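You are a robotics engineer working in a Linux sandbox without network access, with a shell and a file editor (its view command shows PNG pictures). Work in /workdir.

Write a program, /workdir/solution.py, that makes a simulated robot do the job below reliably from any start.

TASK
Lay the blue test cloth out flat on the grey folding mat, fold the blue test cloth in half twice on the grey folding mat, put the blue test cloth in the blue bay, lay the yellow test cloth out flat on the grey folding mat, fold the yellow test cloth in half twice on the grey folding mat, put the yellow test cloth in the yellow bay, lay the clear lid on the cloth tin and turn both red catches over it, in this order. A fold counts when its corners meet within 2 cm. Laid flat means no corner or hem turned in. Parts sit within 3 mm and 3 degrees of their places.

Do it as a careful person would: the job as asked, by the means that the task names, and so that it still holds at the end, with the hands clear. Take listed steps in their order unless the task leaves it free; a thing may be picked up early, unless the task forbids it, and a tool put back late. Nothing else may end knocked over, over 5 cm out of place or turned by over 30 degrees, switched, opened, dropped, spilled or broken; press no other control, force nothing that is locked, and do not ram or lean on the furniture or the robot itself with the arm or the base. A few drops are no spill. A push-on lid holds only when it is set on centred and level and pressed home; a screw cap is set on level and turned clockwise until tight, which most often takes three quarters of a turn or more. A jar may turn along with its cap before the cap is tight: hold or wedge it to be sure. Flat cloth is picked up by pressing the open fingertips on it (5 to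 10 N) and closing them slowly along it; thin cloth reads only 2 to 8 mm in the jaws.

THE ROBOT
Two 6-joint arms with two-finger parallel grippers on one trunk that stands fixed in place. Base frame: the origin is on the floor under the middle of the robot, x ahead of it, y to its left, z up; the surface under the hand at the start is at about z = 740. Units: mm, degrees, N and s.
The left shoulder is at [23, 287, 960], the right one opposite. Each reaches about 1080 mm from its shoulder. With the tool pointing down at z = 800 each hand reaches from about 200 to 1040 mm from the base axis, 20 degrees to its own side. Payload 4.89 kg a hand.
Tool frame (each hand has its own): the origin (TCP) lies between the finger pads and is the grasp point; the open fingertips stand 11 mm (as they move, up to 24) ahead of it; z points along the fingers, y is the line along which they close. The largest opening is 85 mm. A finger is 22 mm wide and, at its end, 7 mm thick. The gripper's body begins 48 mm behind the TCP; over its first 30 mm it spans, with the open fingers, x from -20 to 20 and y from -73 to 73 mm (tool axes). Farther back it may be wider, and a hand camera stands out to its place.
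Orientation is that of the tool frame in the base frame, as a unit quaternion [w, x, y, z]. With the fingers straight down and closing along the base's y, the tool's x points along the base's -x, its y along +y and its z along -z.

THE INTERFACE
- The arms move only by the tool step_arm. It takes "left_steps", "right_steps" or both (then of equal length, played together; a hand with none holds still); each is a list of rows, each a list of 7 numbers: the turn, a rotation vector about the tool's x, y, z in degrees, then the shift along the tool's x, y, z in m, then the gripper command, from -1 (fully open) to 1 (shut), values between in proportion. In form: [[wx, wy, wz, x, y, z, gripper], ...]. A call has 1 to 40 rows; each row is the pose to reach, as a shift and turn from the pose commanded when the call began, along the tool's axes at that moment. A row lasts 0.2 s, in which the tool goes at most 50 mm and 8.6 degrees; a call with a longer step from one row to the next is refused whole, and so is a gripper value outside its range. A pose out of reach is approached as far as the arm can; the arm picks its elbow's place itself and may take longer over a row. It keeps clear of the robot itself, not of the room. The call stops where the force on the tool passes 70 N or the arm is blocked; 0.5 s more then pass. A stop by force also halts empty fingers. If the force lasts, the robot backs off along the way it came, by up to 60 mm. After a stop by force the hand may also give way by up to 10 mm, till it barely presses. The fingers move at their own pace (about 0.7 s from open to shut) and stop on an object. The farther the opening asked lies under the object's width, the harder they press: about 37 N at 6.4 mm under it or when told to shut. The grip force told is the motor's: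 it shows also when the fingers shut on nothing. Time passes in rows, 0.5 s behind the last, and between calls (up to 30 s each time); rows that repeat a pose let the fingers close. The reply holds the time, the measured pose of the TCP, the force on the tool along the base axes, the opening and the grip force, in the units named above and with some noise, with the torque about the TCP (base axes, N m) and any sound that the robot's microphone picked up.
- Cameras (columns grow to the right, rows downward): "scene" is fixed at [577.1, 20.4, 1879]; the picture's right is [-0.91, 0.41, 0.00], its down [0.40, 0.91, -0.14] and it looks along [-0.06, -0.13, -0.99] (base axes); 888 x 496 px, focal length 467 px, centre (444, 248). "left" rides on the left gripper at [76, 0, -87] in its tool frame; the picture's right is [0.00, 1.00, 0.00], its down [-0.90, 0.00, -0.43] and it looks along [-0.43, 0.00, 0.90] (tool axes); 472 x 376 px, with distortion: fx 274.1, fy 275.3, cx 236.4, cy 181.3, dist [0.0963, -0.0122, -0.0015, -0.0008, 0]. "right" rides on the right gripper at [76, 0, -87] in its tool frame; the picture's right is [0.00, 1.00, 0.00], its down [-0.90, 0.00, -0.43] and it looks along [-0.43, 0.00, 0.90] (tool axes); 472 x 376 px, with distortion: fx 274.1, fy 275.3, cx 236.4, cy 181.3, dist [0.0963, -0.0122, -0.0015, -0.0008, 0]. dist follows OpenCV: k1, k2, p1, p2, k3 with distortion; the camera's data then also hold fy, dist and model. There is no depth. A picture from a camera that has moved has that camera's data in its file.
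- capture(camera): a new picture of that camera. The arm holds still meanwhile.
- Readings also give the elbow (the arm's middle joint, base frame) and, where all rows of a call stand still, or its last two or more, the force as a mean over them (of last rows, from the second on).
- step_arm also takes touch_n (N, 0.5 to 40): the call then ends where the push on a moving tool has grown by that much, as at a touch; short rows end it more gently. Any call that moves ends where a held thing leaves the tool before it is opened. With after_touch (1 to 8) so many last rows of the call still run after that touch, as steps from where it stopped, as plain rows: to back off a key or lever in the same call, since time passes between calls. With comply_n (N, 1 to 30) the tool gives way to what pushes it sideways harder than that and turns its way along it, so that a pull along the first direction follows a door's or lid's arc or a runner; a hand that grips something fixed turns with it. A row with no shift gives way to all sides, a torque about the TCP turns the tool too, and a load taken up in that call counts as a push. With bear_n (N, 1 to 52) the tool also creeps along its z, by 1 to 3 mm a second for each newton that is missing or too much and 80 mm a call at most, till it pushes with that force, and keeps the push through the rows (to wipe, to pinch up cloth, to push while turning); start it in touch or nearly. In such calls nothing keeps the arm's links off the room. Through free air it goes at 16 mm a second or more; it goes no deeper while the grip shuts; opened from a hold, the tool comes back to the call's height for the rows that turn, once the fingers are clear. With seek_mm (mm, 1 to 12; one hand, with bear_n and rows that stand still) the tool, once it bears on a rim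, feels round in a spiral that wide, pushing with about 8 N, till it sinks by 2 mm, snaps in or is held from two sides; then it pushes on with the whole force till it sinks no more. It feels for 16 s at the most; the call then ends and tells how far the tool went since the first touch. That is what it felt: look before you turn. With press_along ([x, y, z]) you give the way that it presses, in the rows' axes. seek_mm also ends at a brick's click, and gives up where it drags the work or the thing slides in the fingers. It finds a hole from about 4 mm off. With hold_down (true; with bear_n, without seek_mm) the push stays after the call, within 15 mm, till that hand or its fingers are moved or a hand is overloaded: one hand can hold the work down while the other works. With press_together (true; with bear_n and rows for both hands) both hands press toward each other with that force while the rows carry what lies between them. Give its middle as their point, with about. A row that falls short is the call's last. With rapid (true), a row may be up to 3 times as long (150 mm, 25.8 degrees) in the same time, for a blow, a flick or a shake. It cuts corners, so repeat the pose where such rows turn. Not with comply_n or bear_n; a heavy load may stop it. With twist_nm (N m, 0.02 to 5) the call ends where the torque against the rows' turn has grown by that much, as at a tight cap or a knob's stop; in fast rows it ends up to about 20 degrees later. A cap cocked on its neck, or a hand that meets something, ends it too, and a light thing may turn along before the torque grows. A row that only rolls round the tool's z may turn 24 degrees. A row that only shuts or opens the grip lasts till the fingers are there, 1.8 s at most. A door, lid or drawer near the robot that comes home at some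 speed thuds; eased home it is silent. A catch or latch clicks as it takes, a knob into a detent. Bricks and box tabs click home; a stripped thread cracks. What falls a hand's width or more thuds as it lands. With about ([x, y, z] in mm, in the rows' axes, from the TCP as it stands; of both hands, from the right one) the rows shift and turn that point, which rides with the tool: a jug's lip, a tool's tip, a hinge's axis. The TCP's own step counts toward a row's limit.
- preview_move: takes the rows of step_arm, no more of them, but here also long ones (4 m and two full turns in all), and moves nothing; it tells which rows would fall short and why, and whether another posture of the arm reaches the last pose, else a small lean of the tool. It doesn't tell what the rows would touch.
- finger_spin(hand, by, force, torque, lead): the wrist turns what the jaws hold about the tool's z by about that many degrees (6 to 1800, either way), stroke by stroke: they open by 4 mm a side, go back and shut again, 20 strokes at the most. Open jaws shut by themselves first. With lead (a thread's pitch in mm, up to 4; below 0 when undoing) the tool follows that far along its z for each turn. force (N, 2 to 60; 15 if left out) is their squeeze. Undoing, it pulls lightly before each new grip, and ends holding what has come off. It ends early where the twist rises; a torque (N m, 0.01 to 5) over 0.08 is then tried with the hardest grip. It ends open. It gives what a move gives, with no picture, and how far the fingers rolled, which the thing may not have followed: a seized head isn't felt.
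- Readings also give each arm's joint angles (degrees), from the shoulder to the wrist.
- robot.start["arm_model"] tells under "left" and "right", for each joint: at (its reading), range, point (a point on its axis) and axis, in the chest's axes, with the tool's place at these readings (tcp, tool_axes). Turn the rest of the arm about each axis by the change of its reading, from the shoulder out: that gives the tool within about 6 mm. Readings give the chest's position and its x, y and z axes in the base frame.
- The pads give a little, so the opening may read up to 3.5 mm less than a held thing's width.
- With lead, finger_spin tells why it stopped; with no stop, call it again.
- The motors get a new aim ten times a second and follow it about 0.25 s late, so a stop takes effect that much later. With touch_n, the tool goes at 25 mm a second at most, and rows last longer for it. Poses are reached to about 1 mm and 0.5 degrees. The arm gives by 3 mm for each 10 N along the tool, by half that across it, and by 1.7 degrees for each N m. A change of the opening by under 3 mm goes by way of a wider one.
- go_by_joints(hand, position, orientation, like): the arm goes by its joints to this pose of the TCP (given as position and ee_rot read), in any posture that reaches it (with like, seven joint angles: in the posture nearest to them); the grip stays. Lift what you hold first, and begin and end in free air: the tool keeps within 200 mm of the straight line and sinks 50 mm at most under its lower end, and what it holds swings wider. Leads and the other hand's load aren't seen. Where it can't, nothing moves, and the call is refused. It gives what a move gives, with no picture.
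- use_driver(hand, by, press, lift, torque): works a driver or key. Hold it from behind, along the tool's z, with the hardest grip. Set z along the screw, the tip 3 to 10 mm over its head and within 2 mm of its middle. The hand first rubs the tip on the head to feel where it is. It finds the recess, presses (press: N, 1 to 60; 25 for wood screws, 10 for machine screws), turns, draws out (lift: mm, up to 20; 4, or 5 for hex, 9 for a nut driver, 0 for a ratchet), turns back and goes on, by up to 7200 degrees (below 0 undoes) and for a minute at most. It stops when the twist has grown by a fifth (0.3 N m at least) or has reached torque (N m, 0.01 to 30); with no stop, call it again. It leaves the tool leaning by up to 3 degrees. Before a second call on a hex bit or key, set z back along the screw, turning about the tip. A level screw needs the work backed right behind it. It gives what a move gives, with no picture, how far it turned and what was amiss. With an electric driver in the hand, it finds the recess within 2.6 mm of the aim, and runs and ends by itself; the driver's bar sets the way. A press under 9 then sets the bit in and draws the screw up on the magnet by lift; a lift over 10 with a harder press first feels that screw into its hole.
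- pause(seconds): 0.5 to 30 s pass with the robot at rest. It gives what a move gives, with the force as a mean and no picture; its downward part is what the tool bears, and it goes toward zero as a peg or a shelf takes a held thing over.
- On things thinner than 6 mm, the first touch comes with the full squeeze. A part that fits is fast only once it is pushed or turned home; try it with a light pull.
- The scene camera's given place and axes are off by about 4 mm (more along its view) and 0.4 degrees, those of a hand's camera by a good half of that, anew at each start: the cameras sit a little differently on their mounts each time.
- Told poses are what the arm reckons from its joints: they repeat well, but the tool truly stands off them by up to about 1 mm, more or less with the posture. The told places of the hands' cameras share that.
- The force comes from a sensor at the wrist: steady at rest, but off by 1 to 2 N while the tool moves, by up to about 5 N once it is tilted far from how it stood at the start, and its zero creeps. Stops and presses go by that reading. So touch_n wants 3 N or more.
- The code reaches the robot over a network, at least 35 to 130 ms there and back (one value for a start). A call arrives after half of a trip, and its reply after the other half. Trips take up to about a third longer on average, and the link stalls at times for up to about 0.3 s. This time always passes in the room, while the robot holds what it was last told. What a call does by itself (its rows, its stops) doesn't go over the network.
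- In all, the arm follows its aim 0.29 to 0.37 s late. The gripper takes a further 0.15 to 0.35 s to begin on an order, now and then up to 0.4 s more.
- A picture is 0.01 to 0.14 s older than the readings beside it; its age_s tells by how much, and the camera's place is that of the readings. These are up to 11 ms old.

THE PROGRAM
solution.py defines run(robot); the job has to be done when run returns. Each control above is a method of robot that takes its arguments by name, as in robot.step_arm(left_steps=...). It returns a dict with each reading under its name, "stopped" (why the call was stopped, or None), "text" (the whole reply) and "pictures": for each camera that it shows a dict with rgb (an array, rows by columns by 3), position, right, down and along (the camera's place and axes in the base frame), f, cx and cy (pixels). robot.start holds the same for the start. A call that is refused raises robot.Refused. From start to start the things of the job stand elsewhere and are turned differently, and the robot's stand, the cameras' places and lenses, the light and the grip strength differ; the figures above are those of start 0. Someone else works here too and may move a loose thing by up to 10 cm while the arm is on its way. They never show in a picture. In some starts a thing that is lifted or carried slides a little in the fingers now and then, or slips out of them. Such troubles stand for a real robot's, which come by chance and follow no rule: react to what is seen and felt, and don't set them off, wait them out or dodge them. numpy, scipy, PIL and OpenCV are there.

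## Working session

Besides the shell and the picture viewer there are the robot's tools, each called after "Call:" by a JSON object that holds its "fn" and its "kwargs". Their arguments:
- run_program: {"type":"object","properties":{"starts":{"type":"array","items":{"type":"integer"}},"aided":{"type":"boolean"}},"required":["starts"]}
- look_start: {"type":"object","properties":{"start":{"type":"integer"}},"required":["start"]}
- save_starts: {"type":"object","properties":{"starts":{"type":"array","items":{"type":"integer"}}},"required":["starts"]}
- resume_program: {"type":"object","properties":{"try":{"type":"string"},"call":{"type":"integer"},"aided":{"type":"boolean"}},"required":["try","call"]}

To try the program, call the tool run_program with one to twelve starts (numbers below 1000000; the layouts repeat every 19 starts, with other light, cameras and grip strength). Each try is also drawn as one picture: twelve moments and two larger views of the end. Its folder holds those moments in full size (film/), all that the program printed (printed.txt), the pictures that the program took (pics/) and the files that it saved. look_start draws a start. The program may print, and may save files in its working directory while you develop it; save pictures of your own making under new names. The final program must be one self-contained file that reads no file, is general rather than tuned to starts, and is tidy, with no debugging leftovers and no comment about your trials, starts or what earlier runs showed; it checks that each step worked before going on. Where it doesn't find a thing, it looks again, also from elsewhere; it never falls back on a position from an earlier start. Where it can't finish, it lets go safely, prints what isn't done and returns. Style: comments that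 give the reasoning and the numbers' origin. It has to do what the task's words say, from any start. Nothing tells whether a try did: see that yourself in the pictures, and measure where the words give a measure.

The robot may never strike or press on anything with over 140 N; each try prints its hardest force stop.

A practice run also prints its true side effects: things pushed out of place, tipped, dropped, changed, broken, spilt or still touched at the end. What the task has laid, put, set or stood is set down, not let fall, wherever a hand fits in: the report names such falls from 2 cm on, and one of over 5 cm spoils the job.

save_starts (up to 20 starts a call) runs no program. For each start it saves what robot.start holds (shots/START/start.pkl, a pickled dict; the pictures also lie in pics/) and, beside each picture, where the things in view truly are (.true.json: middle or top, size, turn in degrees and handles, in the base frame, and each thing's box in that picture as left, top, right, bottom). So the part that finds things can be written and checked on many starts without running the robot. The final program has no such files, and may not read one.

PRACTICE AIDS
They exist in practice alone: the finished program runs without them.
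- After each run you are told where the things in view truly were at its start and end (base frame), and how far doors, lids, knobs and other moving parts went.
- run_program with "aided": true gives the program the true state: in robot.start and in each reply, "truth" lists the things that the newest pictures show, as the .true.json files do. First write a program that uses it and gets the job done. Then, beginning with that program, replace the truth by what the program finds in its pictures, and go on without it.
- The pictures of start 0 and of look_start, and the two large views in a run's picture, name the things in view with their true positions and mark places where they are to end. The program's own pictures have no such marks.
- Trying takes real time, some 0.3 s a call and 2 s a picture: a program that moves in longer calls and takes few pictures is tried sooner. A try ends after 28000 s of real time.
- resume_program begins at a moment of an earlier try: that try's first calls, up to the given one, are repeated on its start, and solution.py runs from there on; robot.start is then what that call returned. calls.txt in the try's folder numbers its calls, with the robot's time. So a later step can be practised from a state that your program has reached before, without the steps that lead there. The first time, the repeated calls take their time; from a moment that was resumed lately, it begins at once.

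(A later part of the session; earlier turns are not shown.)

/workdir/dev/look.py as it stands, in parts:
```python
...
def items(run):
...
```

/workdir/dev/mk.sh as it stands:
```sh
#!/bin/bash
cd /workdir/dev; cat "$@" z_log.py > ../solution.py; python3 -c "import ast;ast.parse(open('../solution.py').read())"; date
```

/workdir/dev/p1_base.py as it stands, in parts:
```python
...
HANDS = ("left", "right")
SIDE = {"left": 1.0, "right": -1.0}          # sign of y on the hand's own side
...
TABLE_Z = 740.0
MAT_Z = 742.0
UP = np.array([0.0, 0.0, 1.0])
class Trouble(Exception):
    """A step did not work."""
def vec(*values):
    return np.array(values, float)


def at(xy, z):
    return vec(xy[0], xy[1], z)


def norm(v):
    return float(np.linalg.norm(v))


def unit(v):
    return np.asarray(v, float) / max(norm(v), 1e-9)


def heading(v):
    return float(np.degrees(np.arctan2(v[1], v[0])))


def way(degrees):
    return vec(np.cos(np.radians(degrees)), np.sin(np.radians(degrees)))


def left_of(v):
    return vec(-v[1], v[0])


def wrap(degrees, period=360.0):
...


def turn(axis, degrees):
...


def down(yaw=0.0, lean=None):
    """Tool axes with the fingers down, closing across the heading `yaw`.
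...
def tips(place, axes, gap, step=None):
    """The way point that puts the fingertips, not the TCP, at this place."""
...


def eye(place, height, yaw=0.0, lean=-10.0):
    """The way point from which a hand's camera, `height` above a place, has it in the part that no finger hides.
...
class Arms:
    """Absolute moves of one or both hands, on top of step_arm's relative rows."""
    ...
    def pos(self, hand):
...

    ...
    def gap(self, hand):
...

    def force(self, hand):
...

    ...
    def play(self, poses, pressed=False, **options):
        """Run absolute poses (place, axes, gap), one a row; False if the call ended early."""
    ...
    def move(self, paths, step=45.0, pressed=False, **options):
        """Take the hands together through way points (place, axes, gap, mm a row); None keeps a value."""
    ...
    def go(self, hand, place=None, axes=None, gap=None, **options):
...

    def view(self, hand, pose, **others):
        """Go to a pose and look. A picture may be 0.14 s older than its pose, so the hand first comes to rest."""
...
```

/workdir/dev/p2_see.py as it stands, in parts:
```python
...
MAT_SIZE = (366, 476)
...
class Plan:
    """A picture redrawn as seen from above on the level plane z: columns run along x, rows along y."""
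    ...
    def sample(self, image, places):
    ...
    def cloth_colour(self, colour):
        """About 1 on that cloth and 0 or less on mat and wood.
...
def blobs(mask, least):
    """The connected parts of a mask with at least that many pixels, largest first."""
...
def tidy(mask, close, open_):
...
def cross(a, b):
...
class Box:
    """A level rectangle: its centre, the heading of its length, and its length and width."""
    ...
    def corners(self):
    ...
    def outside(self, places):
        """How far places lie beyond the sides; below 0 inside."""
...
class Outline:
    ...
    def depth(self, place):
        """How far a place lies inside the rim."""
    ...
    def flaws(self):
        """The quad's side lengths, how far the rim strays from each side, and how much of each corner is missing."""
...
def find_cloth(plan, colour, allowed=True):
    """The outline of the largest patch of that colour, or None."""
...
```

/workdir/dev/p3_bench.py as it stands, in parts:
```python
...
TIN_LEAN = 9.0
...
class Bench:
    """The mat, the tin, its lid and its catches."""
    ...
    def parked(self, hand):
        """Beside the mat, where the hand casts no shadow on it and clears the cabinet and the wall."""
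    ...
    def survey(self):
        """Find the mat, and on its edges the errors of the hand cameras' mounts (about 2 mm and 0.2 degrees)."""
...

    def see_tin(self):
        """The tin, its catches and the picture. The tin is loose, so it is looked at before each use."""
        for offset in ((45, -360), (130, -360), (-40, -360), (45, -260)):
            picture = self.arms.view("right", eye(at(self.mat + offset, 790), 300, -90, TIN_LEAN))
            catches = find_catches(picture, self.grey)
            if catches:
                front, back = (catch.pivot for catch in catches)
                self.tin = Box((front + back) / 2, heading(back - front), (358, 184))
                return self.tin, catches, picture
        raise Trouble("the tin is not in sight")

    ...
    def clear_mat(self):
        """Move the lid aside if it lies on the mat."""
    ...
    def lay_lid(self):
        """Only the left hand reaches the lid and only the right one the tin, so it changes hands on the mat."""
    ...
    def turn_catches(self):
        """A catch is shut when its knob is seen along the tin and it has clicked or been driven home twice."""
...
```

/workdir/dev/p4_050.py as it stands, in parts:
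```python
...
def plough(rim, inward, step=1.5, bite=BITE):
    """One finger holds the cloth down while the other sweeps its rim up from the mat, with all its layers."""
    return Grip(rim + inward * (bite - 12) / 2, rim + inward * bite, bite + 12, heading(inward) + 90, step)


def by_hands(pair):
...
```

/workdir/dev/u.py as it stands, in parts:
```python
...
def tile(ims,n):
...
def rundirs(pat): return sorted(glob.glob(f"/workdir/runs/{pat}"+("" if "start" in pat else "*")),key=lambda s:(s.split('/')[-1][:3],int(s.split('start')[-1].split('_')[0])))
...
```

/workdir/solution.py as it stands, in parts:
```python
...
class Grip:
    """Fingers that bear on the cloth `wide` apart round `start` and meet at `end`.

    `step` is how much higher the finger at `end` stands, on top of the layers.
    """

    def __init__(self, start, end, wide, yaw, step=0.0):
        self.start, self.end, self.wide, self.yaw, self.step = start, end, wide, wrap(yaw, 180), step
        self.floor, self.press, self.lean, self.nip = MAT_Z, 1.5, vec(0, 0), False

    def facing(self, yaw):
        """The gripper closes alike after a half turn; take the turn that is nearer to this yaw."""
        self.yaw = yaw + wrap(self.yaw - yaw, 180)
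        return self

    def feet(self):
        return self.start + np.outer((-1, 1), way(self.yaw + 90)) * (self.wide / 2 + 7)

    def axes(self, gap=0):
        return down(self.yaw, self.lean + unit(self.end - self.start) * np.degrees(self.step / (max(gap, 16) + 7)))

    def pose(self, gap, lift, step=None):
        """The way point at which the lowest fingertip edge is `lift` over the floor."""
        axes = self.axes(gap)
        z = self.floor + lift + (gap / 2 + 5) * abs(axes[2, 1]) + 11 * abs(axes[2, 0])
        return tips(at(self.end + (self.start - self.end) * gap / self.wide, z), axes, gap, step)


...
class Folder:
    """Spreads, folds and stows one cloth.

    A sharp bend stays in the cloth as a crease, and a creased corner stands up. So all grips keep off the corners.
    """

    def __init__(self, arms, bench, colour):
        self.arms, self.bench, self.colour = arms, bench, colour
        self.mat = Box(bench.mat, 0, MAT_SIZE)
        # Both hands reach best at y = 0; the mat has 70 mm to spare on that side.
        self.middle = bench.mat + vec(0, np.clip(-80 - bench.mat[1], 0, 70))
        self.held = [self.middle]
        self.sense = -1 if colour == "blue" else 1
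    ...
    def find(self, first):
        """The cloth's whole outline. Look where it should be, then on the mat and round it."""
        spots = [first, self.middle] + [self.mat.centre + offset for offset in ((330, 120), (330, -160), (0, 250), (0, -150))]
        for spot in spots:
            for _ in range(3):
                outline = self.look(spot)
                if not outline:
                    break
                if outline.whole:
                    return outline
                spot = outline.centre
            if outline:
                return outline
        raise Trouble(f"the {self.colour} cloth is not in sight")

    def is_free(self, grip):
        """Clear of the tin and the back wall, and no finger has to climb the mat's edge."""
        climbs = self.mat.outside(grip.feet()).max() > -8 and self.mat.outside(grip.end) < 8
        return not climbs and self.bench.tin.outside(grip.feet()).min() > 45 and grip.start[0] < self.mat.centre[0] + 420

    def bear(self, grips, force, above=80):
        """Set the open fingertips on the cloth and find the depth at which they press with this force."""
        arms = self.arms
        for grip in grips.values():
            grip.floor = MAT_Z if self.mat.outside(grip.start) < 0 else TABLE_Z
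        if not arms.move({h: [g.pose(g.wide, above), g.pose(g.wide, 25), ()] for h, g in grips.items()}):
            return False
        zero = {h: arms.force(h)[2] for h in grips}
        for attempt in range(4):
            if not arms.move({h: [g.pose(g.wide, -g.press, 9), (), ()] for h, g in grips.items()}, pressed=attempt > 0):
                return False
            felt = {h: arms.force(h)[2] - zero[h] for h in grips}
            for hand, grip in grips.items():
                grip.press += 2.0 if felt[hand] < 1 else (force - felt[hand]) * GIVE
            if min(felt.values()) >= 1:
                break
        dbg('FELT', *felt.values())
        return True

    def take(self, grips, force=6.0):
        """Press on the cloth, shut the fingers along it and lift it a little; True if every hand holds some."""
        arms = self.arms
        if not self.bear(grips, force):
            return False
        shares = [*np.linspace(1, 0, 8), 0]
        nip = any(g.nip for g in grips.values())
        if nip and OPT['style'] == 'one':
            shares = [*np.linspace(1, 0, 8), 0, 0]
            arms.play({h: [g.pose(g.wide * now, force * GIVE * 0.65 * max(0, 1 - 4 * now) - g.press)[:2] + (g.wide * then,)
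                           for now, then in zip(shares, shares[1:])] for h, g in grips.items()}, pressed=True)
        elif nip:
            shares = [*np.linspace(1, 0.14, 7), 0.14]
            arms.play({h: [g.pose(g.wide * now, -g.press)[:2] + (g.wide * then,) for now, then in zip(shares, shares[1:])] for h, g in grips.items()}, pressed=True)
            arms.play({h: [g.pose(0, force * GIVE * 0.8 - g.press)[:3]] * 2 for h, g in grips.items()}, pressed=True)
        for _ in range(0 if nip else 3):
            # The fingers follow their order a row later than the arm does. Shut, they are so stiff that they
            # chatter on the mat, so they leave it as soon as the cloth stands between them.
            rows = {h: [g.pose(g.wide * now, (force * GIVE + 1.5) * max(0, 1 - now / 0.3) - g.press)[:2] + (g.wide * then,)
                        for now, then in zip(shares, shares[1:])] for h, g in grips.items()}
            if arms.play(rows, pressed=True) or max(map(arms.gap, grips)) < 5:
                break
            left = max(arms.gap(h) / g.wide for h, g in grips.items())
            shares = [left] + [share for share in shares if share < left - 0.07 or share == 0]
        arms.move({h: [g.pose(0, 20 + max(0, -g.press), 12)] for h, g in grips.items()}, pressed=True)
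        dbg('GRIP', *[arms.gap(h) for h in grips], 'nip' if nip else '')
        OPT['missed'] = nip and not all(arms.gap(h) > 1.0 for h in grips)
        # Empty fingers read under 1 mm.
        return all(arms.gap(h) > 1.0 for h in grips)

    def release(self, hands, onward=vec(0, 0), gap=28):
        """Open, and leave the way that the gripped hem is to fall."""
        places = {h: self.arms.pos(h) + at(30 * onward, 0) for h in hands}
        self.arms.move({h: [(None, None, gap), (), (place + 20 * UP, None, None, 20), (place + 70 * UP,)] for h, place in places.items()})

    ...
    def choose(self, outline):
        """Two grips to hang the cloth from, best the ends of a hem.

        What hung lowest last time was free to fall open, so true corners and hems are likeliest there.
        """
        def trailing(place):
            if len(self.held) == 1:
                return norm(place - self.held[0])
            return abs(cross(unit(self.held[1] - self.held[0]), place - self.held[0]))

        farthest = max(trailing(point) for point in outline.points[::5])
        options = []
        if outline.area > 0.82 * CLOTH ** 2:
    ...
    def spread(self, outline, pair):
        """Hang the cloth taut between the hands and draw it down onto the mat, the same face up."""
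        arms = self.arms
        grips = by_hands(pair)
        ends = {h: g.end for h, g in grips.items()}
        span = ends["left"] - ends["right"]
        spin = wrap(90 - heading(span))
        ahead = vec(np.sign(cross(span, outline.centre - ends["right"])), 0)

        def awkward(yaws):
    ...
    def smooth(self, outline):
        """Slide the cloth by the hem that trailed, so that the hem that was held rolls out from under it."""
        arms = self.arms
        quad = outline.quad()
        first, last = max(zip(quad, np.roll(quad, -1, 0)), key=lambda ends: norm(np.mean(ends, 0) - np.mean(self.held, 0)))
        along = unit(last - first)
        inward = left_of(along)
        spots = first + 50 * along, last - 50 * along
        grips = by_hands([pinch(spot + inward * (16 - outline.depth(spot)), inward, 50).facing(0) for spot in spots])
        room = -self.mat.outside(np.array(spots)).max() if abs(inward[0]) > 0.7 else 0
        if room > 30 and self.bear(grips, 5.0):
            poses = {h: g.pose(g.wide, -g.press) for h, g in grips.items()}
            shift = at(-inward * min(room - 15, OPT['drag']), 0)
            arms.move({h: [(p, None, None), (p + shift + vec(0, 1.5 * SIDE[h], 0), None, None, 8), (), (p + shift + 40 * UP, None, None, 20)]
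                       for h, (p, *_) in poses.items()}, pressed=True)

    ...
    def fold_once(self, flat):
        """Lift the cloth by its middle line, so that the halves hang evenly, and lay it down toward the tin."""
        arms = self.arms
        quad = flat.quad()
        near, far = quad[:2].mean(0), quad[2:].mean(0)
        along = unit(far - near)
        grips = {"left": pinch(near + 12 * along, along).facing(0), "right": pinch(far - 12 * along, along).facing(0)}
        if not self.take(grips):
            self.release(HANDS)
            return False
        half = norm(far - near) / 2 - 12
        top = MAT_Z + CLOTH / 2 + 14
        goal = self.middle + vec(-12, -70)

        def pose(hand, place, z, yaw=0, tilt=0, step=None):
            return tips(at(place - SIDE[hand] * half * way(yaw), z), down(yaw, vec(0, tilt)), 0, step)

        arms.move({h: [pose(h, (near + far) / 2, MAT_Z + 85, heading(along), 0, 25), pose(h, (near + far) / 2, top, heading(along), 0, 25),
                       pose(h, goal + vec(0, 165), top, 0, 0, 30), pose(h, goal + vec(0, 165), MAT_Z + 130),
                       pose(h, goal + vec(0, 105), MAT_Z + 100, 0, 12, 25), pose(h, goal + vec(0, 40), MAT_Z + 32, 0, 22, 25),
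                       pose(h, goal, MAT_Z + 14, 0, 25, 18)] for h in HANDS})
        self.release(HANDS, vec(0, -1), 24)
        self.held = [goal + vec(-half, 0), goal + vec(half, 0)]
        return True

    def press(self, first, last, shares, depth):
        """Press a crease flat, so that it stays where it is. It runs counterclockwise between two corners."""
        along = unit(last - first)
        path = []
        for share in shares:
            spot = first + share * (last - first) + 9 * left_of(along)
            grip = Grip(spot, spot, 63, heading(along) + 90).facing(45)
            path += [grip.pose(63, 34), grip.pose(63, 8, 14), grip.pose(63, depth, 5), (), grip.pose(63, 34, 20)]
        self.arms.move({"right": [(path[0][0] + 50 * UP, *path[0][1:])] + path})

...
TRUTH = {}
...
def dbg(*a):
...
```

```bash
cd /workdir/dev; cp p4_cloth.py p4_053.py; cat > p4_cloth.py <<'E'

CLOTH = 274.0        # a flat cloth's side
GIVE = 1 / 3         # mm by which the arm gives for a newton along the tool
TIP = 7.0            # half the width of a finger at its very end, where it is chamfered


class Grip:
    """Fingers that bear on the cloth `wide` apart round `start` and meet at `end`.

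    `step` is how much higher the finger at `end` stands, on top of the layers.
    """

    def __init__(self, start, end, wide, yaw, step=0.0):
        self.start, self.end, self.wide, self.yaw, self.step = start, end, wide, wrap(yaw, 180), step
        self.floor, self.press, self.lean = MAT_Z, 1.5, vec(0, 0)

    def facing(self, yaw):
        """The gripper closes alike after a half turn; take the turn that is nearer to this yaw."""
        self.yaw = yaw + wrap(self.yaw - yaw, 180)
        return self

    def leaning(self, lean):
        self.lean = lean
        return self

    def feet(self):
        return self.start + np.outer((-1, 1), way(self.yaw + 90)) * (self.wide / 2 + 7)

    def axes(self, gap=0):
        return down(self.yaw, self.lean + unit(self.end - self.start) * np.degrees(self.step / (max(gap, 16) + 7)))

    def pose(self, gap, lift, step=None):
        """The way point at which the lowest fingertip edge is `lift` over the floor."""
        axes = self.axes(gap)
        z = self.floor + lift + (gap / 2 + 5) * abs(axes[2, 1]) + TIP * abs(axes[2, 0])
        return tips(at(self.end + (self.start - self.end) * gap / self.wide, z), axes, gap, step)


def pinch(spot, ridge, wide=45.0):
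    """Both fingers on the cloth raise a ridge between them. Only the layer that they touch comes up."""
    return Grip(spot, spot, wide, heading(ridge))


def plough(rim, inward, bite=38.0, step=1.5):
    """One finger holds the cloth down while the other sweeps its rim up from the mat, with all its layers.

    The cloth buckles in waves of 35 mm, so the bite is that much and a little more.
    """
    return Grip(rim + inward * (bite - 12) / 2, rim + inward * bite, bite + 12, heading(inward) + 90, step)


class Pair:
    """Two grips shared out between the hands, and the spin that brings the hands side by side."""

    def __init__(self, grips):
        # The left hand takes the grip farther left, or else the nearer one.
        self.grips = dict(zip(HANDS, sorted(grips, key=lambda grip: 0.15 * grip.end[0] - grip.end[1])))
        self.span = self.grips["left"].end - self.grips["right"].end
        self.spin = wrap(90 - heading(self.span))
        choices = [{h: self.grips[h].yaw + extra for h, extra in zip(HANDS, (a, b))} for a in (-180, 0, 180) for b in (-180, 0, 180)]
        self.yaws = min(choices, key=self.awkwardness)

    def room(self, yaws):
        """The least distance between the hands, each seen from above as discs: wrist, knuckles and camera."""
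        offsets, radii = vec((0, 0), (0, 35), (0, -35), (-76, 0)), vec(45, 27, 27, 30)
        least = np.inf
        for moment in ("start", "end"):
            left, right = (getattr(self.grips[h], moment) + offsets @ turn(UP, -yaws[h])[:2, :2] for h in HANDS)
            least = min(least, (np.linalg.norm(left[:, None] - right, axis=-1) - radii[:, None] - radii).min())
        return least

    def awkwardness(self, yaws):
        # Over the mat, the wrists' range is 151 degrees either way from a yaw of 21 toward the other side.
        over = max(abs(SIDE[h] * (yaws[h] + extra) + 21) - 151 for h in HANDS for extra in (0, self.spin))
        return sum(abs(yaws[h] + self.spin / 2) for h in HANDS) + 8 * max(0, 50 - self.room(yaws)) + 50 * max(0, over)

    def fits(self):
        """One behind the other, the hands need 215 mm, since the left wrist stands out between them."""
        return self.room(self.yaws) > 25 and (abs(self.span[1]) > 0.45 * norm(self.span) or norm(self.span) > 215)


class Folder:
    """Spreads, folds and stows one cloth.

    A sharp bend stays in the cloth as a crease, and a creased corner stands up. So grips keep off the corners.
    """

    def __init__(self, arms, bench, colour):
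        self.arms, self.bench, self.colour = arms, bench, colour
        self.mat = Box(bench.mat, 0, MAT_SIZE)
        # Both hands reach best at y = 0; the mat has 70 mm to spare on that side.
        self.middle = bench.mat + vec(0, np.clip(-80 - bench.mat[1], 0, 70))
        self.held = [self.middle]
        self.sense = -1 if colour == "blue" else 1
        self.random = np.random.default_rng(0)

    def look(self, spot):
        arms = self.arms
        if spot[0] < self.mat.centre[0] + 120:
            pose = eye(at(spot, MAT_Z), 460)
        else:
            pose = eye(at(vec(spot[0], min(spot[1], -20)), MAT_Z), 380, lean=15)
        plan = Plan(arms.view("right", pose, left=self.bench.parked("left")), spot, vec(270, 330), z=MAT_Z + 3, grey=self.bench.grey)
        # The bays are framed in the cloths' colours.
        return find_cloth(plan, self.colour, self.bench.tin.outside(plan.xy) > 8)

    def find(self, first):
        """The cloth's whole outline. Look where it should be, then on the mat and round it."""
        spots = [first, self.middle] + [self.mat.centre + offset for offset in ((330, 120), (330, -160), (0, 250), (0, -150))]
        for spot in spots:
            for _ in range(3):
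                outline = self.look(spot)
                if not outline:
                    break
                if outline.whole:
                    return outline
                spot = outline.centre
            if outline:
                return outline
        raise Trouble(f"the {self.colour} cloth is not in sight")

    def is_free(self, grip):
        """Clear of the tin and the back wall, and no finger has to climb the mat's edge."""
        climbs = self.mat.outside(grip.feet()).max() > -8 and self.mat.outside(grip.end) < 8
        return not climbs and self.bench.tin.outside(grip.feet()).min() > 45 and grip.start[0] < self.mat.centre[0] + 420

    def bear(self, grips, force, above=80):
        """Set the open fingertips on the cloth and find the depth at which they press with this force."""
        arms = self.arms
        for grip in grips.values():
            grip.floor = MAT_Z if self.mat.outside(grip.start) < 0 else TABLE_Z
        if not arms.move({h: [g.pose(g.wide, above), g.pose(g.wide, 25), ()] for h, g in grips.items()}):
            return False
        zero = {h: arms.force(h)[2] for h in grips}
        for attempt in range(4):
            if not arms.move({h: [g.pose(g.wide, -g.press, 9), (), ()] for h, g in grips.items()}, pressed=attempt > 0):
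                return False
            felt = {h: arms.force(h)[2] - zero[h] for h in grips}
            for hand, grip in grips.items():
                grip.press += 2.0 if felt[hand] < 1 else (force - felt[hand]) * GIVE
            if min(felt.values()) >= 1:
                break
        dbg('FELT', *felt.values())
        return True

    def shut(self, grips, ease):
        """Shut the fingers along the cloth and lift it a little; True if every hand holds some.

        Shut fingers are so stiff that they chatter on the mat, so they rise by `ease` as the cloth comes between them.
        """
        arms = self.arms
        shares = [*np.linspace(1, 0, 8), 0, 0]
        for _ in range(3):
            # The fingers follow their order a row later than the arm does.
            rows = {h: [g.pose(g.wide * now, ease * max(0, 1 - now / 0.3) - g.press)[:2] + (g.wide * then,)
                        for now, then in zip(shares, shares[1:])] for h, g in grips.items()}
            if arms.play(rows, pressed=True) or max(map(arms.gap, grips)) < 5:
                break
            left = max(arms.gap(h) / g.wide for h, g in grips.items())
            shares = [left] + [share for share in shares if share < left - 0.07 or share == 0]
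        arms.move({h: [g.pose(0, 20 + max(0, -g.press), 12)] for h, g in grips.items()}, pressed=True)
        dbg('GRIP', *[arms.gap(h) for h in grips])
        return self.holds(grips)

    def holds(self, hands):
        """Empty fingers read under 1 mm."""
        return min(map(self.arms.gap, hands)) > 1.0

    def take(self, grips, force=6.0, above=80):
        return self.bear(grips, force, above) and self.shut(grips, force * GIVE + 1.5)

    def release(self, hands, onward=vec(0, 0), gap=28):
        """Open, and leave the way that the gripped hem is to fall."""
        places = {h: self.arms.pos(h) + at(30 * onward, 0) for h in hands}
        self.arms.move({h: [(None, None, gap), (), (place + 20 * UP, None, None, 20), (place + 70 * UP,)] for h, place in places.items()})

    def draw_out(self, hand, grip):
        """Hang the cloth from one grip and draw it out along the mat; a true corner then trails."""
        end = self.middle + vec(0, -165 if hand == "right" else -100)
        if self.take({hand: grip}):
            # The cloth's diagonal is 390 mm long.
            self.arms.move({hand: [(at(grip.end + 60 * unit(self.middle - grip.end), 950),), (at(end + vec(30, 370), 1130), down()), (), (),
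                                   tips(at(end, 765), down(0, vec(0, 20)), 0, 35)]})
            self.held = [end]
        self.release([hand], vec(0, -1))

    def fetch(self, outline):
        """Draw the cloth out by a jutting point, best one that looks like a corner."""
        options = []
        for corner in outline.corners:
            grip = plough(corner.tip, corner.inward)
            for hand in HANDS:
                # Pointing down, a hand reaches 925 mm from its arm's base axis.
                reach = norm(grip.start - vec(60, 420 * SIDE[hand]))
                cost = abs(corner.angle - 85) + 0.1 * reach + 10 * max(0, reach - 890) + 200 * (not self.is_free(grip))
                options.append((cost + 40 * (hand == "left") + 25 * self.random.random(), hand, grip))
        _, hand, grip = min(options, key=lambda option: option[0])
        if hand == "left":
            self.arms.go("right", *self.bench.parked("right"))
        self.draw_out(hand, grip)

    def unfold(self, corner, centre):
        """Open a poor fold by its top layer, near the corner where the layers lie loose."""
        inward = unit(centre - corner)
        grip = pinch(corner + 50 * inward, left_of(inward))
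        grip.press = -2.0 if self.mat.outside(grip.end) < 0 else -8.0
        self.draw_out("right", grip)

    def along_hem(self, outline, first, last):
        """Grips on the hem that runs counterclockwise between two corners, 27 mm from its ends."""
        along = unit(last - first)
        return [plough(spot - left_of(along) * outline.depth(spot), left_of(along)) for spot in (first + 27 * along, last - 27 * along)]

    def choose(self, outline):
        """Two grips to hang the cloth from, best the ends of a hem.

        What hung lowest last time was free to fall open, so true corners and hems are likeliest there.
        """
        def trailing(place):
            if len(self.held) == 1:
                return norm(place - self.held[0])
            return abs(cross(unit(self.held[1] - self.held[0]), place - self.held[0]))

        farthest = max(trailing(point) for point in outline.points[::5])
        options = []
        if outline.area > 0.84 * CLOTH ** 2:
            quad = outline.quad()
            for side, (length, stray, _) in enumerate(zip(*outline.flaws())):
                ends = quad[side], quad[(side + 1) % 4]
                score = 1.5 * trailing(np.mean(ends, 0)) / farthest - max(0, abs(length - CLOTH) - 5) / 14 - stray / 8
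                options.append((score + 5, self.along_hem(outline, *ends), 'quad'))

        def genuine(corner):
            share = trailing(corner.tip) / farthest
            square = np.exp(-((corner.angle - 90) / 28) ** 2) * (0.5 + 0.5 * min(1, min(corner.edges) / 70))
            return np.log(square * (1.0 if share > 0.9 else 0.7 if share > 0.4 else 0.4) + 0.03)

        for first in outline.corners:
            for last in outline.corners:
                count = (last.index - first.index) % len(outline.points)
                chord = norm(last.tip - first.tip)
                if not 0 < count <= len(outline.points) / 2:
                    continue
                arc = outline.arc(first.index, first.index + count)
                score = genuine(first) + genuine(last) - 1.4 * (chord > CLOTH + 20) - 0.7 * (2 * count > CLOTH + 38)
                if abs(chord - CLOTH) < 18 and np.abs(cross(arc - arc[0], unit(arc[-1] - arc[0]))).max() < 14 and min(first.angle, last.angle) > 65:
                    options.append((score + 1, self.along_hem(outline, first.tip, last.tip), 'hem'))
                options.append((score + min(0, chord - 220) / 100, [plough(c.tip, c.inward) for c in (first, last)], 'points'))

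        # A little chance keeps a stubborn shape from meeting the same grips again.
        for _, grips, kind in sorted(options, key=lambda option: 0.3 * self.random.normal() - option[0]):
            pair = Pair(grips)
            if pair.fits() and all(map(self.is_free, grips)):
                dbg('CHOICE', kind, 'room', pair.room(pair.yaws))
                return pair
        return None

    def spread(self, outline, pair):
        """Hang the cloth taut between the hands and draw it down onto the mat, the same face up."""
        arms, yaws, spin = self.arms, pair.yaws, pair.spin
        middle, half = pair.grips["right"].end + pair.span / 2, norm(pair.span) / 2 - 4
        ahead = vec(np.sign(cross(pair.span, outline.centre - middle)), 0)
        dbg('PAIR', middle, pair.span, 'spin', spin, 'ahead', ahead[0], *yaws.values())
        # It hangs over the edge of the mat that its lower hem is to lie at, as far as the arms allow.
        start = vec(np.clip(self.middle[0] - 190 * ahead[0], 250, 745), self.middle[1])
        if not self.take({h: g.facing(yaws[h]) for h, g in pair.grips.items()}):
            return self.release(HANDS)
        lift = {h: [(at(middle + share * (start - middle) + SIDE[h] * half * way(90 - spin * (1 - share)), z), down(yaws[h] + spin * share))
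                    for share, z in ((0, 850), (0.15, 950), (0.4, 1020), (0.7, 1045), (1, 1045))] for h in HANDS}
        if not arms.move(lift) and norm((arms.pos("left") + arms.pos("right")) / 2 - at(start, 1045)) > 30:
            arms.move({h: [(at(arms.pos(h), 800),)] for h in HANDS})
            return self.release(HANDS)

        def pull():
            return (arms.force("right")[1] - arms.force("left")[1]) / 2

        for _ in range(3):
            if pull() > 0.75 or not self.holds(HANDS) or arms.move(
                    {h: [(at(start + vec(0, SIDE[h] * 180), 1045), None, None, 3.5)] for h in HANDS}, touch_n=3):
                break
        half = (arms.pos("left")[1] - arms.pos("right")[1]) / 2 - np.clip(1 + 1.2 * pull(), 0, 6)
        dbg('WIDTH', 2 * half, pull(), *map(arms.gap, HANDS))
        end = self.middle + ahead * (CLOTH / 2 - 22)

        def pose(hand, place, z, step=None):
            return tips(at(place + vec(0, SIDE[hand] * half), z), down(yaws[hand] + spin), 0, step)

        # A call ends where one hand loses the cloth; the other still lays it down.
        for _ in range(3):
            if arms.move({h: [pose(h, start, min(1000, arms.pos(h)[2])), pose(h, end - 40 * ahead, 800, 35), pose(h, end, 775, 20),
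                              pose(h, end, MAT_Z + 12, 10)] for h in HANDS}) or max(map(arms.gap, HANDS)) < 1:
                break
            start = (arms.pos("left") + arms.pos("right"))[:2] / 2
        self.held = [end + vec(0, SIDE[h] * half) for h in HANDS]
        self.release(HANDS, ahead)

    def smooth(self, outline):
        """Slide the cloth by the hem that trailed, so that the hem that was held rolls out from under it."""
        quad = outline.quad()
        first, last = max(zip(quad, np.roll(quad, -1, 0)), key=lambda ends: norm(np.mean(ends, 0) - np.mean(self.held, 0)))
        along = unit(last - first)
        inward = left_of(along)
        spots = first + 50 * along, last - 50 * along
        grips = Pair([pinch(spot + inward * (16 - outline.depth(spot)), inward, 50).facing(0) for spot in spots]).grips
        room = -self.mat.outside(np.array(spots)).max() if abs(inward[0]) > 0.7 else 0
        if room > 30 and self.bear(grips, 5.0):
            poses = {h: g.pose(g.wide, -g.press)[0] for h, g in grips.items()}
            shift = at(-inward * min(room - 15, 42), 0)
            self.arms.move({h: [(p,), (p + shift + vec(0, 1.5 * SIDE[h], 0), None, None, 8), (), (p + shift + 40 * UP, None, None, 20)]
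                            for h, p in poses.items()}, pressed=True)

    def is_flat(self, outline):
        """A hem turned in takes 17 mm or more off a side, a corner turned in as much off its tip."""
        lengths, strays, cuts = outline.flaws()
        dbg('FLAWS', outline.area / CLOTH ** 2 * 100, lengths, strays, cuts)
        return (outline.area > 0.98 * CLOTH ** 2 and np.abs(lengths - CLOTH).max() < 11 and strays.max() < 7 and cuts.max() < 16
                and self.mat.outside(outline.points).max() < -5)

    def flatten(self, outline):
        for lay in range(16):
            tell(self.colour, f'it{lay}')
            if not self.is_flat(outline) and outline.area > 0.88 * CLOTH ** 2 and len(self.held) == 2:
                self.smooth(outline)
                outline = self.find(self.middle)
                tell(self.colour, 'smooth')
            if self.is_flat(outline):
                return outline
            enough(self.arms)
            pair = self.choose(outline) if self.mat.outside(outline.centre) < 0 else None
            if pair:
                self.spread(outline, pair)
            else:
                self.fetch(outline)
            outline = self.find(self.middle)
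        raise Trouble(f"the {self.colour} cloth does not lie flat")

    def is_folded(self, outline, size):
        """Whether the outline is a clean rectangle of this size along x and y, on the mat."""
        lengths, strays, cuts = outline.flaws()
        dbg('QUAD', outline.area / CLOTH ** 2 * 100, lengths, strays, cuts)
        return np.abs(lengths - np.tile(size[::-1], 2)).max() < 10 and strays.max() < 6.5 and cuts.max() < 17

    def fold_once(self, flat):
        """Lift the cloth by its middle line, so that the halves hang evenly, and lay it down toward the tin."""
        arms = self.arms
        quad = flat.quad()
        near, far = quad[:2].mean(0), quad[2:].mean(0)
        along = unit(far - near)
        grips = {"left": pinch(near + 12 * along, along).facing(0), "right": pinch(far - 12 * along, along).facing(0)}
        if not self.take(grips):
            self.release(HANDS)
            return False
        half = norm(far - near) / 2 - 12
        top = MAT_Z + CLOTH / 2 + 15
        goal = self.middle + vec(-12, -70)

        def pose(hand, place, z, yaw=0, tilt=0, step=None):
            return tips(at(place - SIDE[hand] * half * way(yaw), z), down(yaw, vec(0, tilt)), 0, step)

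        arms.move({h: [pose(h, (near + far) / 2, MAT_Z + 85, heading(along), 0, 25), pose(h, (near + far) / 2, top, heading(along), 0, 25),
                       pose(h, goal + vec(0, 165), top, 0, 0, 30), pose(h, goal + vec(0, 165), MAT_Z + 130),
                       pose(h, goal + vec(0, 105), MAT_Z + 100, 0, 12, 25), pose(h, goal + vec(0, 40), MAT_Z + 32, 0, 22, 25),
                       pose(h, goal, MAT_Z + 14, 0, 25, 18)] for h in HANDS})
        self.release(HANDS, vec(0, -1), 24)
        self.held = [goal + vec(-half, 0), goal + vec(half, 0)]
        return True

    def press(self, first, last, shares, depth):
        """Press a crease flat, so that it stays where it is. It runs counterclockwise between two corners."""
        along = unit(last - first)
        path = []
        for share in shares:
            spot = first + share * (last - first) + 9 * left_of(along)
            grip = Grip(spot, spot, 63, heading(along) + 90).facing(45)
            path += [grip.pose(63, 34), grip.pose(63, 8, 14), grip.pose(63, depth, 5), (), grip.pose(63, 34, 20)]
        self.arms.move({"right": [(path[0][0] + 50 * UP, *path[0][1:])] + path})

    def see_hems(self, picture, rim, inward):
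        """How far inside `rim` the strip's lower and upper hem lie where two fingers are to land.

        Seen at a slant, the upper hem is a dark line on the lower layer; without one, it covers the lower hem.
        """
        plan = Plan(picture, rim, vec(60, 60), z=MAT_Z + 1.2, mm=0.5, grey=self.bench.grey)
        depths = np.arange(-20, 30, 0.5)
        lower, upper = [], []
        for finger in (-24, 24):
            lines = rim + np.outer(finger + np.arange(-6, 7), left_of(inward))[:, None] + np.outer(depths, inward)
            cloth = plan.sample(plan.cloth_colour(self.colour), lines).mean(0)
            lower.append(depths[np.argmax(cloth > (cloth[:10].mean() + cloth[-20:].mean()) / 2)])
            dimming = -ndimage.gaussian_filter1d(plan.sample(plan.light, lines).mean(0), 1.5, order=1)
            dimming *= (depths > lower[-1] + 2) & (depths < lower[-1] + 22)
            upper.append(depths[dimming.argmax()] if dimming.max() > 0.035 else lower[-1])
            dbg('HEM', lower[-1], depths[dimming.argmax()], round(dimming.max() * 1000))
        return max(lower), min(upper)

    def bare_hem(self, rim, inward):
        """The left hand's grip on both layers of the strip's open side, or None.

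        A pinch takes only the layer that it touches. So the top layer is drawn back a little, and the
        fingers, leaning, set only their edges on the strip of lower layer that is then bare.
        """
        arms = self.arms

        def edge_at(depth, lean):
            return pinch(rim + (depth + TIP * np.cos(np.radians(lean))) * inward, inward).facing(-90).leaning(lean * inward)

        for _ in range(5):
            lower, upper = self.see_hems(arms.view("left", edge_at(14, 30).pose(45, 14)), rim, inward)
            tell(self.colour, 'hover')
            bare = upper - lower
            if bare >= OPT['margin']:
                dbg('BARE', bare)
                return edge_at(lower + OPT['land'] * bare, 30)
            # Pressed this lightly, the top layer slides and the lower one stays.
            start, end = edge_at(upper, -6), edge_at(lower + OPT['margin'] + 1.5, -6)
            start.press = -1.0
            if not self.bear({"left": start}, 2.5, 25):
                break
            arms.move({"left": [start.pose(45, -start.press), end.pose(45, -start.press, 4), (), end.pose(45, 14, 8)]}, pressed=True)
        return None

    def hangs_together(self, rim):
        """Whether the left hand's camera sees the hanging hems in one bundle; a layer that was missed splays out."""
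        plan = Plan(self.arms.look("left"), rim, vec(110, 60), z=MAT_Z + 20, grey=self.bench.grey)
        found = blobs(tidy((plan.cloth_colour(self.colour) > 0.45) & plan.seen, 5, 3), 60)
        places = plan.xy[np.any(found, 0)] - rim if found else np.zeros((1, 2))
        dbg('BUNDLE', np.ptp(places[:, 0]), places[:, 1].max())
        return True

    def fold_again(self, strip):
        """Lift the strip by its middle line, and lay it down the way that it will be drawn into its bay."""
        arms = self.arms
        quad = strip.quad()
        vertex, rim = quad[1:3].mean(0), (quad[0] + quad[3]) / 2
        inward = left_of(unit(quad[0] - quad[3]))
        # At the crease both layers are one.
        grips = {"right": pinch(vertex - 13 * inward, inward).facing(90).leaning(-5 * inward)}
        arms.move({"right": [(at(vertex + 60 * inward, 900), grips["right"].axes(), 45)], "left": [tips(at(rim, 850), down(-90), 45)]})
        grips["left"] = self.bare_hem(rim, inward)
        if grips["left"]:
            grips["left"].press = 0.0
        if not (grips["left"] and self.take(grips, OPT['force2'], 30)):
            self.release(HANDS)
            return False
        middle, half = (grips["left"].end + grips["right"].end) / 2, norm(grips["left"].end - grips["right"].end) / 2 + OPT['taut']
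        onward = vec(self.sense, 0)
        goal = vec(self.mat.centre[0] + (25 if self.sense < 0 else 0), max(self.mat.centre[1] - 120, -250))

        def pose(hand, place, z, yaw=90, tilt=0, step=None):
            lean = -way(yaw) * (grips[hand].lean @ inward) - onward * tilt
            return tips(at(place + SIDE[hand] * half * way(yaw), MAT_Z + z), down(-SIDE[hand] * 90 + yaw - 90, lean), 0, step)

        yaw, start = heading(-inward), goal - 160 * onward
        arms.move({h: [pose(h, middle, 70, yaw, 0, 20), pose(h, middle, 148, yaw, 0, 20), pose(h, start, 148, 90, 0, 30),
                       pose(h, start, 130), ()] for h in HANDS})
        good = self.hangs_together(start + vec(0, half)) and self.holds(HANDS)
        tell(self.colour, 'hang')
        arms.move({h: [pose(h, goal - 102 * onward, 100, 90, 12, 25), pose(h, goal - 38 * onward, 32, 90, 22, 25),
                       pose(h, goal, 15, 90, 25, 18)] for h in HANDS})
        self.release(HANDS, 0.5 * onward, 24)
        self.held = [goal + vec(0, -half), goal + vec(0, half)]
        return good

    def bay(self):
        tin = self.bench.tin
        return Box(tin.centre + 90 * self.sense * way(tin.yaw), tin.yaw, (174, 174))

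    def stow(self, packet):
        """Hang the packet by the middle of its last crease, so that no layer can swing out, and lay it in its bay."""
        arms = self.arms
        quad = np.roll(packet.quad(), -1 - self.sense, 0)
        rim, inward = quad[:2].mean(0), left_of(unit(quad[1] - quad[0]))
        aside = vec(0, -TIN_LEAN)
        for attempt in range(3):
            bite = OPT['bite4'] + 6 * attempt
            if OPT['grab'] == 'soft':
                grip = Grip(rim + (bite - 12) * inward, rim + bite * inward, 50, heading(inward) + 90).facing(-90).leaning(aside + 18 * inward)
                grip.press = -2.0
                arms.move({"right": [grip.pose(50, 80), grip.pose(50, 20), grip.pose(50, 2, 9), ()]})
                held = self.shut({"right": grip}, 2)
            else:
                grip = plough(rim, inward, bite, 4.5).facing(-90).leaning(aside)
                grip.press = -0.5
                held = self.take({"right": grip}, 5)
            arms.look("right"); tell(self.colour, 'shut4')
            if held:
                break
            self.release(["right"])
        else:
            return False
        arms.move({"right": [tips(at(grip.end + back * inward, MAT_Z + z), down(grip.yaw, aside), 0, 25) for back, z in ((20, 60), (55, 120), (75, 215))]})
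        picture = self.bench.see_tin(0)[2]
        tell(self.colour, 'carry')
        bay = self.bay()
        onward = self.sense * way(bay.yaw)

        def pose(ahead, z, tilt=0, step=25):
            return tips(at(bay.centre + ahead * onward, 744 + z), down(bay.yaw - 90, aside - tilt * onward), 0, step)

        hang, end = CLOTH / 2 - 0.8 * bite, 68 - bite
        if OPT['lay'] == 'brush':
            arms.move({"right": [pose(-118, 200, 0, 35), pose(-118, hang + 28), pose(-60, hang + 5), pose(end - 50, 70, 4), pose(end - 18, 32, 8, 20), pose(end, 15, 8, 12), ()]})
        else:
            arms.move({"right": [pose(-62, 200, 0, 35), pose(-62, hang + 12), (), pose(-62, hang - 3, 0, 8), pose(-22, hang - 22, 3), pose(end - 14, 34, 8, 20), pose(end, 15, 8, 12), ()]})
        place = arms.pos("right")
        arms.move({"right": [(None, None, 20), (), (place + at(4 * onward, 25), None, None, 10), (place + at(8 * onward, 90),)]})
        return True

    def is_stowed(self):
        self.bench.see_tin()
        tell(self.colour, 'bay')
        dbg('BAY', self.bay().centre, self.bay().yaw)
        return True

    def deal_with(self, heap):
        outline = self.find(heap)
        for _ in range(6):
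            vary(self)
            flat = self.flatten(outline)
            folded = self.fold_once(flat)
            outline = self.find(self.middle)
            if not folded:
                continue
            tell(self.colour, 'fold1')
            corner = 0 if self.sense > 0 else 3
            for _ in range(3):
                if not self.is_folded(outline, vec(CLOTH + 2, CLOTH / 2)):
                    break
                if OPT['press1']:
                    q = outline.quad(); self.press(q[1], q[2], (0.25, 0.75, 0.38, 0.62), -1); outline = self.find(self.middle); tell(self.colour, 'press1')
                good = self.fold_again(outline)
                outline = self.find(self.middle)
                tell(self.colour, 'fold2')
                if good and self.is_folded(outline, vec(140, 140)) and self.stow(outline):
                    if self.is_stowed():
                        return
            dbg('REDO')
            enough(self.arms)
            self.unfold(outline.quad()[corner], outline.centre)
            outline = self.find(self.middle)
        raise Trouble(f"the {self.colour} cloth does not fold well")
E
python3 - <<'E'
s=open('/workdir/dev/p3_bench.py').read()
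s=s.replace('''    def see_tin(self):
        """The tin, its catches and the picture. The tin is loose, so it is looked at before each use."""
        for offset in ((45, -360), (130, -360), (-40, -360), (45, -260)):
            picture = self.arms.view("right", eye(at(self.mat + offset, 790), 300, -90, TIN_LEAN))''','''    def see_tin(self, gap=85):
        """The tin, its catches and the picture. The tin is loose, so it is looked at before each use."""
        for offset in ((45, -360), (130, -360), (-40, -360), (45, -260)):
            picture = self.arms.view("right", (*eye(at(self.mat + offset, 790), 300, -90, TIN_LEAN)[:2], gap))''')
open('/workdir/dev/p3_bench.py','w').write(s)
E
cat > d0.py <<'E'
OPT = {}
def tell(name, tag=''):
    t = TRUTH.get(name + ' test cloth')
    if t: dbg('TRUE', tag, name, np.array(t['own_corners']), str(t['lies_open']), t['top_z'])
def enough(arms):
    if arms.state['time_s'] > LIMIT: raise Trouble('time')
E
cat > f2.py <<'E'
LIMIT = 620
RNG = []
def vary(f):
    pick = lambda *v: v[RNG[0].integers(len(v))]
    f.random = RNG[0]
    OPT.update(margin=pick(6, 8), land=0.38, force2=6, taut=0, press1=pick(0, 0, 1), lay=pick('brush', 'brush', 'floor'),
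               **pick(dict(grab='soft', bite4=18), dict(grab='soft', bite4=26), dict(grab='plough', bite4=24), dict(grab='plough', bite4=34)))
    dbg('KW', *[f'{k}={v}' for k, v in OPT.items()])
def run(robot):
    a = Arms(robot); b = Bench(a)
    RNG.append(np.random.default_rng(int(abs(a.pos('right').sum() * 100) + 1000 * robot.start['pictures']['scene']['f'])))
    b.survey(); b.see_tin(); b.clear_mat()
    for colour, off in (('blue', (315, 140)), ('yellow', (340, -130))):
        enough(a)
        Folder(a, b, colour).deal_with(b.mat + off)
    if a.state['time_s'] < LIMIT - 80:
        b.lay_lid(); b.turn_catches(); dbg('DONE')
E
./mk.sh p1_base.py p2_see.py p3_bench.py p4_cloth.py d0.py f2.py; python3 -m pyflakes ../solution.py 2>/dev/null | head
```

```text
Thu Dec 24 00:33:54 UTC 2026
```

```bash
cd /workdir/dev; python3 - <<'E'
s=open('p4_cloth.py').read()
s=s.replace("self.take(grips, OPT['force2'], 30)):","self.bear(grips, OPT['force2'], 30) and self.shut(grips, 2)):")
s=s.replace('''    def take(self, grips, force=6.0, above=80):
        return self.bear(grips, force, above) and self.shut(grips, force * GIVE + 1.5)''','''    def take(self, grips, force=6.0):
        return self.bear(grips, force) and self.shut(grips, force * GIVE + 1.5)''')
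open('p4_cloth.py','w').write(s)
E
cat > an.py <<'E'
import glob,re,ast,sys,numpy as np
from u import rundirs
def parse(l):
    c=np.array(ast.literal_eval(l[l.index('[['):l.index(']]')+2])); return c,float(l.split()[-2])
def pairs(c):
    best=min(([(0,1),(2,3)],[(0,3),(1,2)]),key=lambda p:sum(np.linalg.norm(c[a]-c[b]) for a,b in p))
    best=sorted(best,key=lambda p:c[p[0],0])
    return '/'.join(f"{np.linalg.norm(c[a,:2]-c[b,:2]):.0f}:{np.linalg.norm(c[a]-c[b]):.0f}" for a,b in best)
def four(c):
    d=c[:,None]-c[None]; return f"{np.linalg.norm(d[...,:2],axis=-1).max():.0f}:{np.linalg.norm(d,axis=-1).max():.0f}"
if __name__=='__main__':
  keys=sys.argv[2:]
  for d in rundirs(sys.argv[1]):
    s=''; kw={}; t=0
    for l in open(d+'/log.txt'):
        w=l.split()
        if not w: continue
        m=re.match(r'\[\d+ \d+s t=([\d.]+)',l)
        if m: t=float(m.group(1))
        if l.startswith('TRUE'):
            c,op=parse(l)
            if w[1]=='it0': s+='\n'+d.split('start')[1]+w[2][0]+' '; last=c
            elif w[1].startswith('it'): s+=f"{op*100:.0f} "; last=c
            elif w[1]=='smooth': s+=f"~{op*100:.0f} "; last=c
            elif w[1]=='fold1': s+=f"| z{max(last[:,2])-742:.0f} F1 {pairs(c)} "
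            elif w[1]=='press1': s+=f'P '
            elif w[1] in('fold2','press2','bay'): s+=f"{w[1].replace('fold','F')} {four(c)} "
            if w[1]=='bay': s+=' '.join(kw.get(k,'') for k in keys)
        elif l.startswith('KW'): kw=dict(x.split('=') for x in w[1:])
        elif l.startswith('CHOICE'): s+= ('B' if w[1]=='points' else w[1][0])+'>'
        elif l.startswith('GRIP'):
            g=[float(x) for x in w[1:3] if x[0] in '-0123456789']; s+=('!' if min(g)<=1 else '#' if max(g)>5.5 else '')
        elif l.startswith('BARE'): s+=f"b{float(w[1]):.0f} "
        elif l.startswith('BUNDLE'): s+=f"w{float(w[1]):.0f} "
        elif l.startswith('REDO'): s+='REDO'
        elif l.startswith('DONE'): s+=' DONE'
        elif 'STOP' in l and 'touch_n' not in l: s+='(stop)' if 'limit' in l else '(slip)'
        elif 'out of reach' in l: s+='(reach)'
        elif 'Error' in l or 'Trouble:' in l: s+=l.strip()[-50:]
    print((s[1:] if s[:1]=='\n' else s)+f' t={t:.0f}')
E
./mk.sh p1_base.py p2_see.py p3_bench.py p4_cloth.py d0.py f2.py
```

```text
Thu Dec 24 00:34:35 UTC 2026
```

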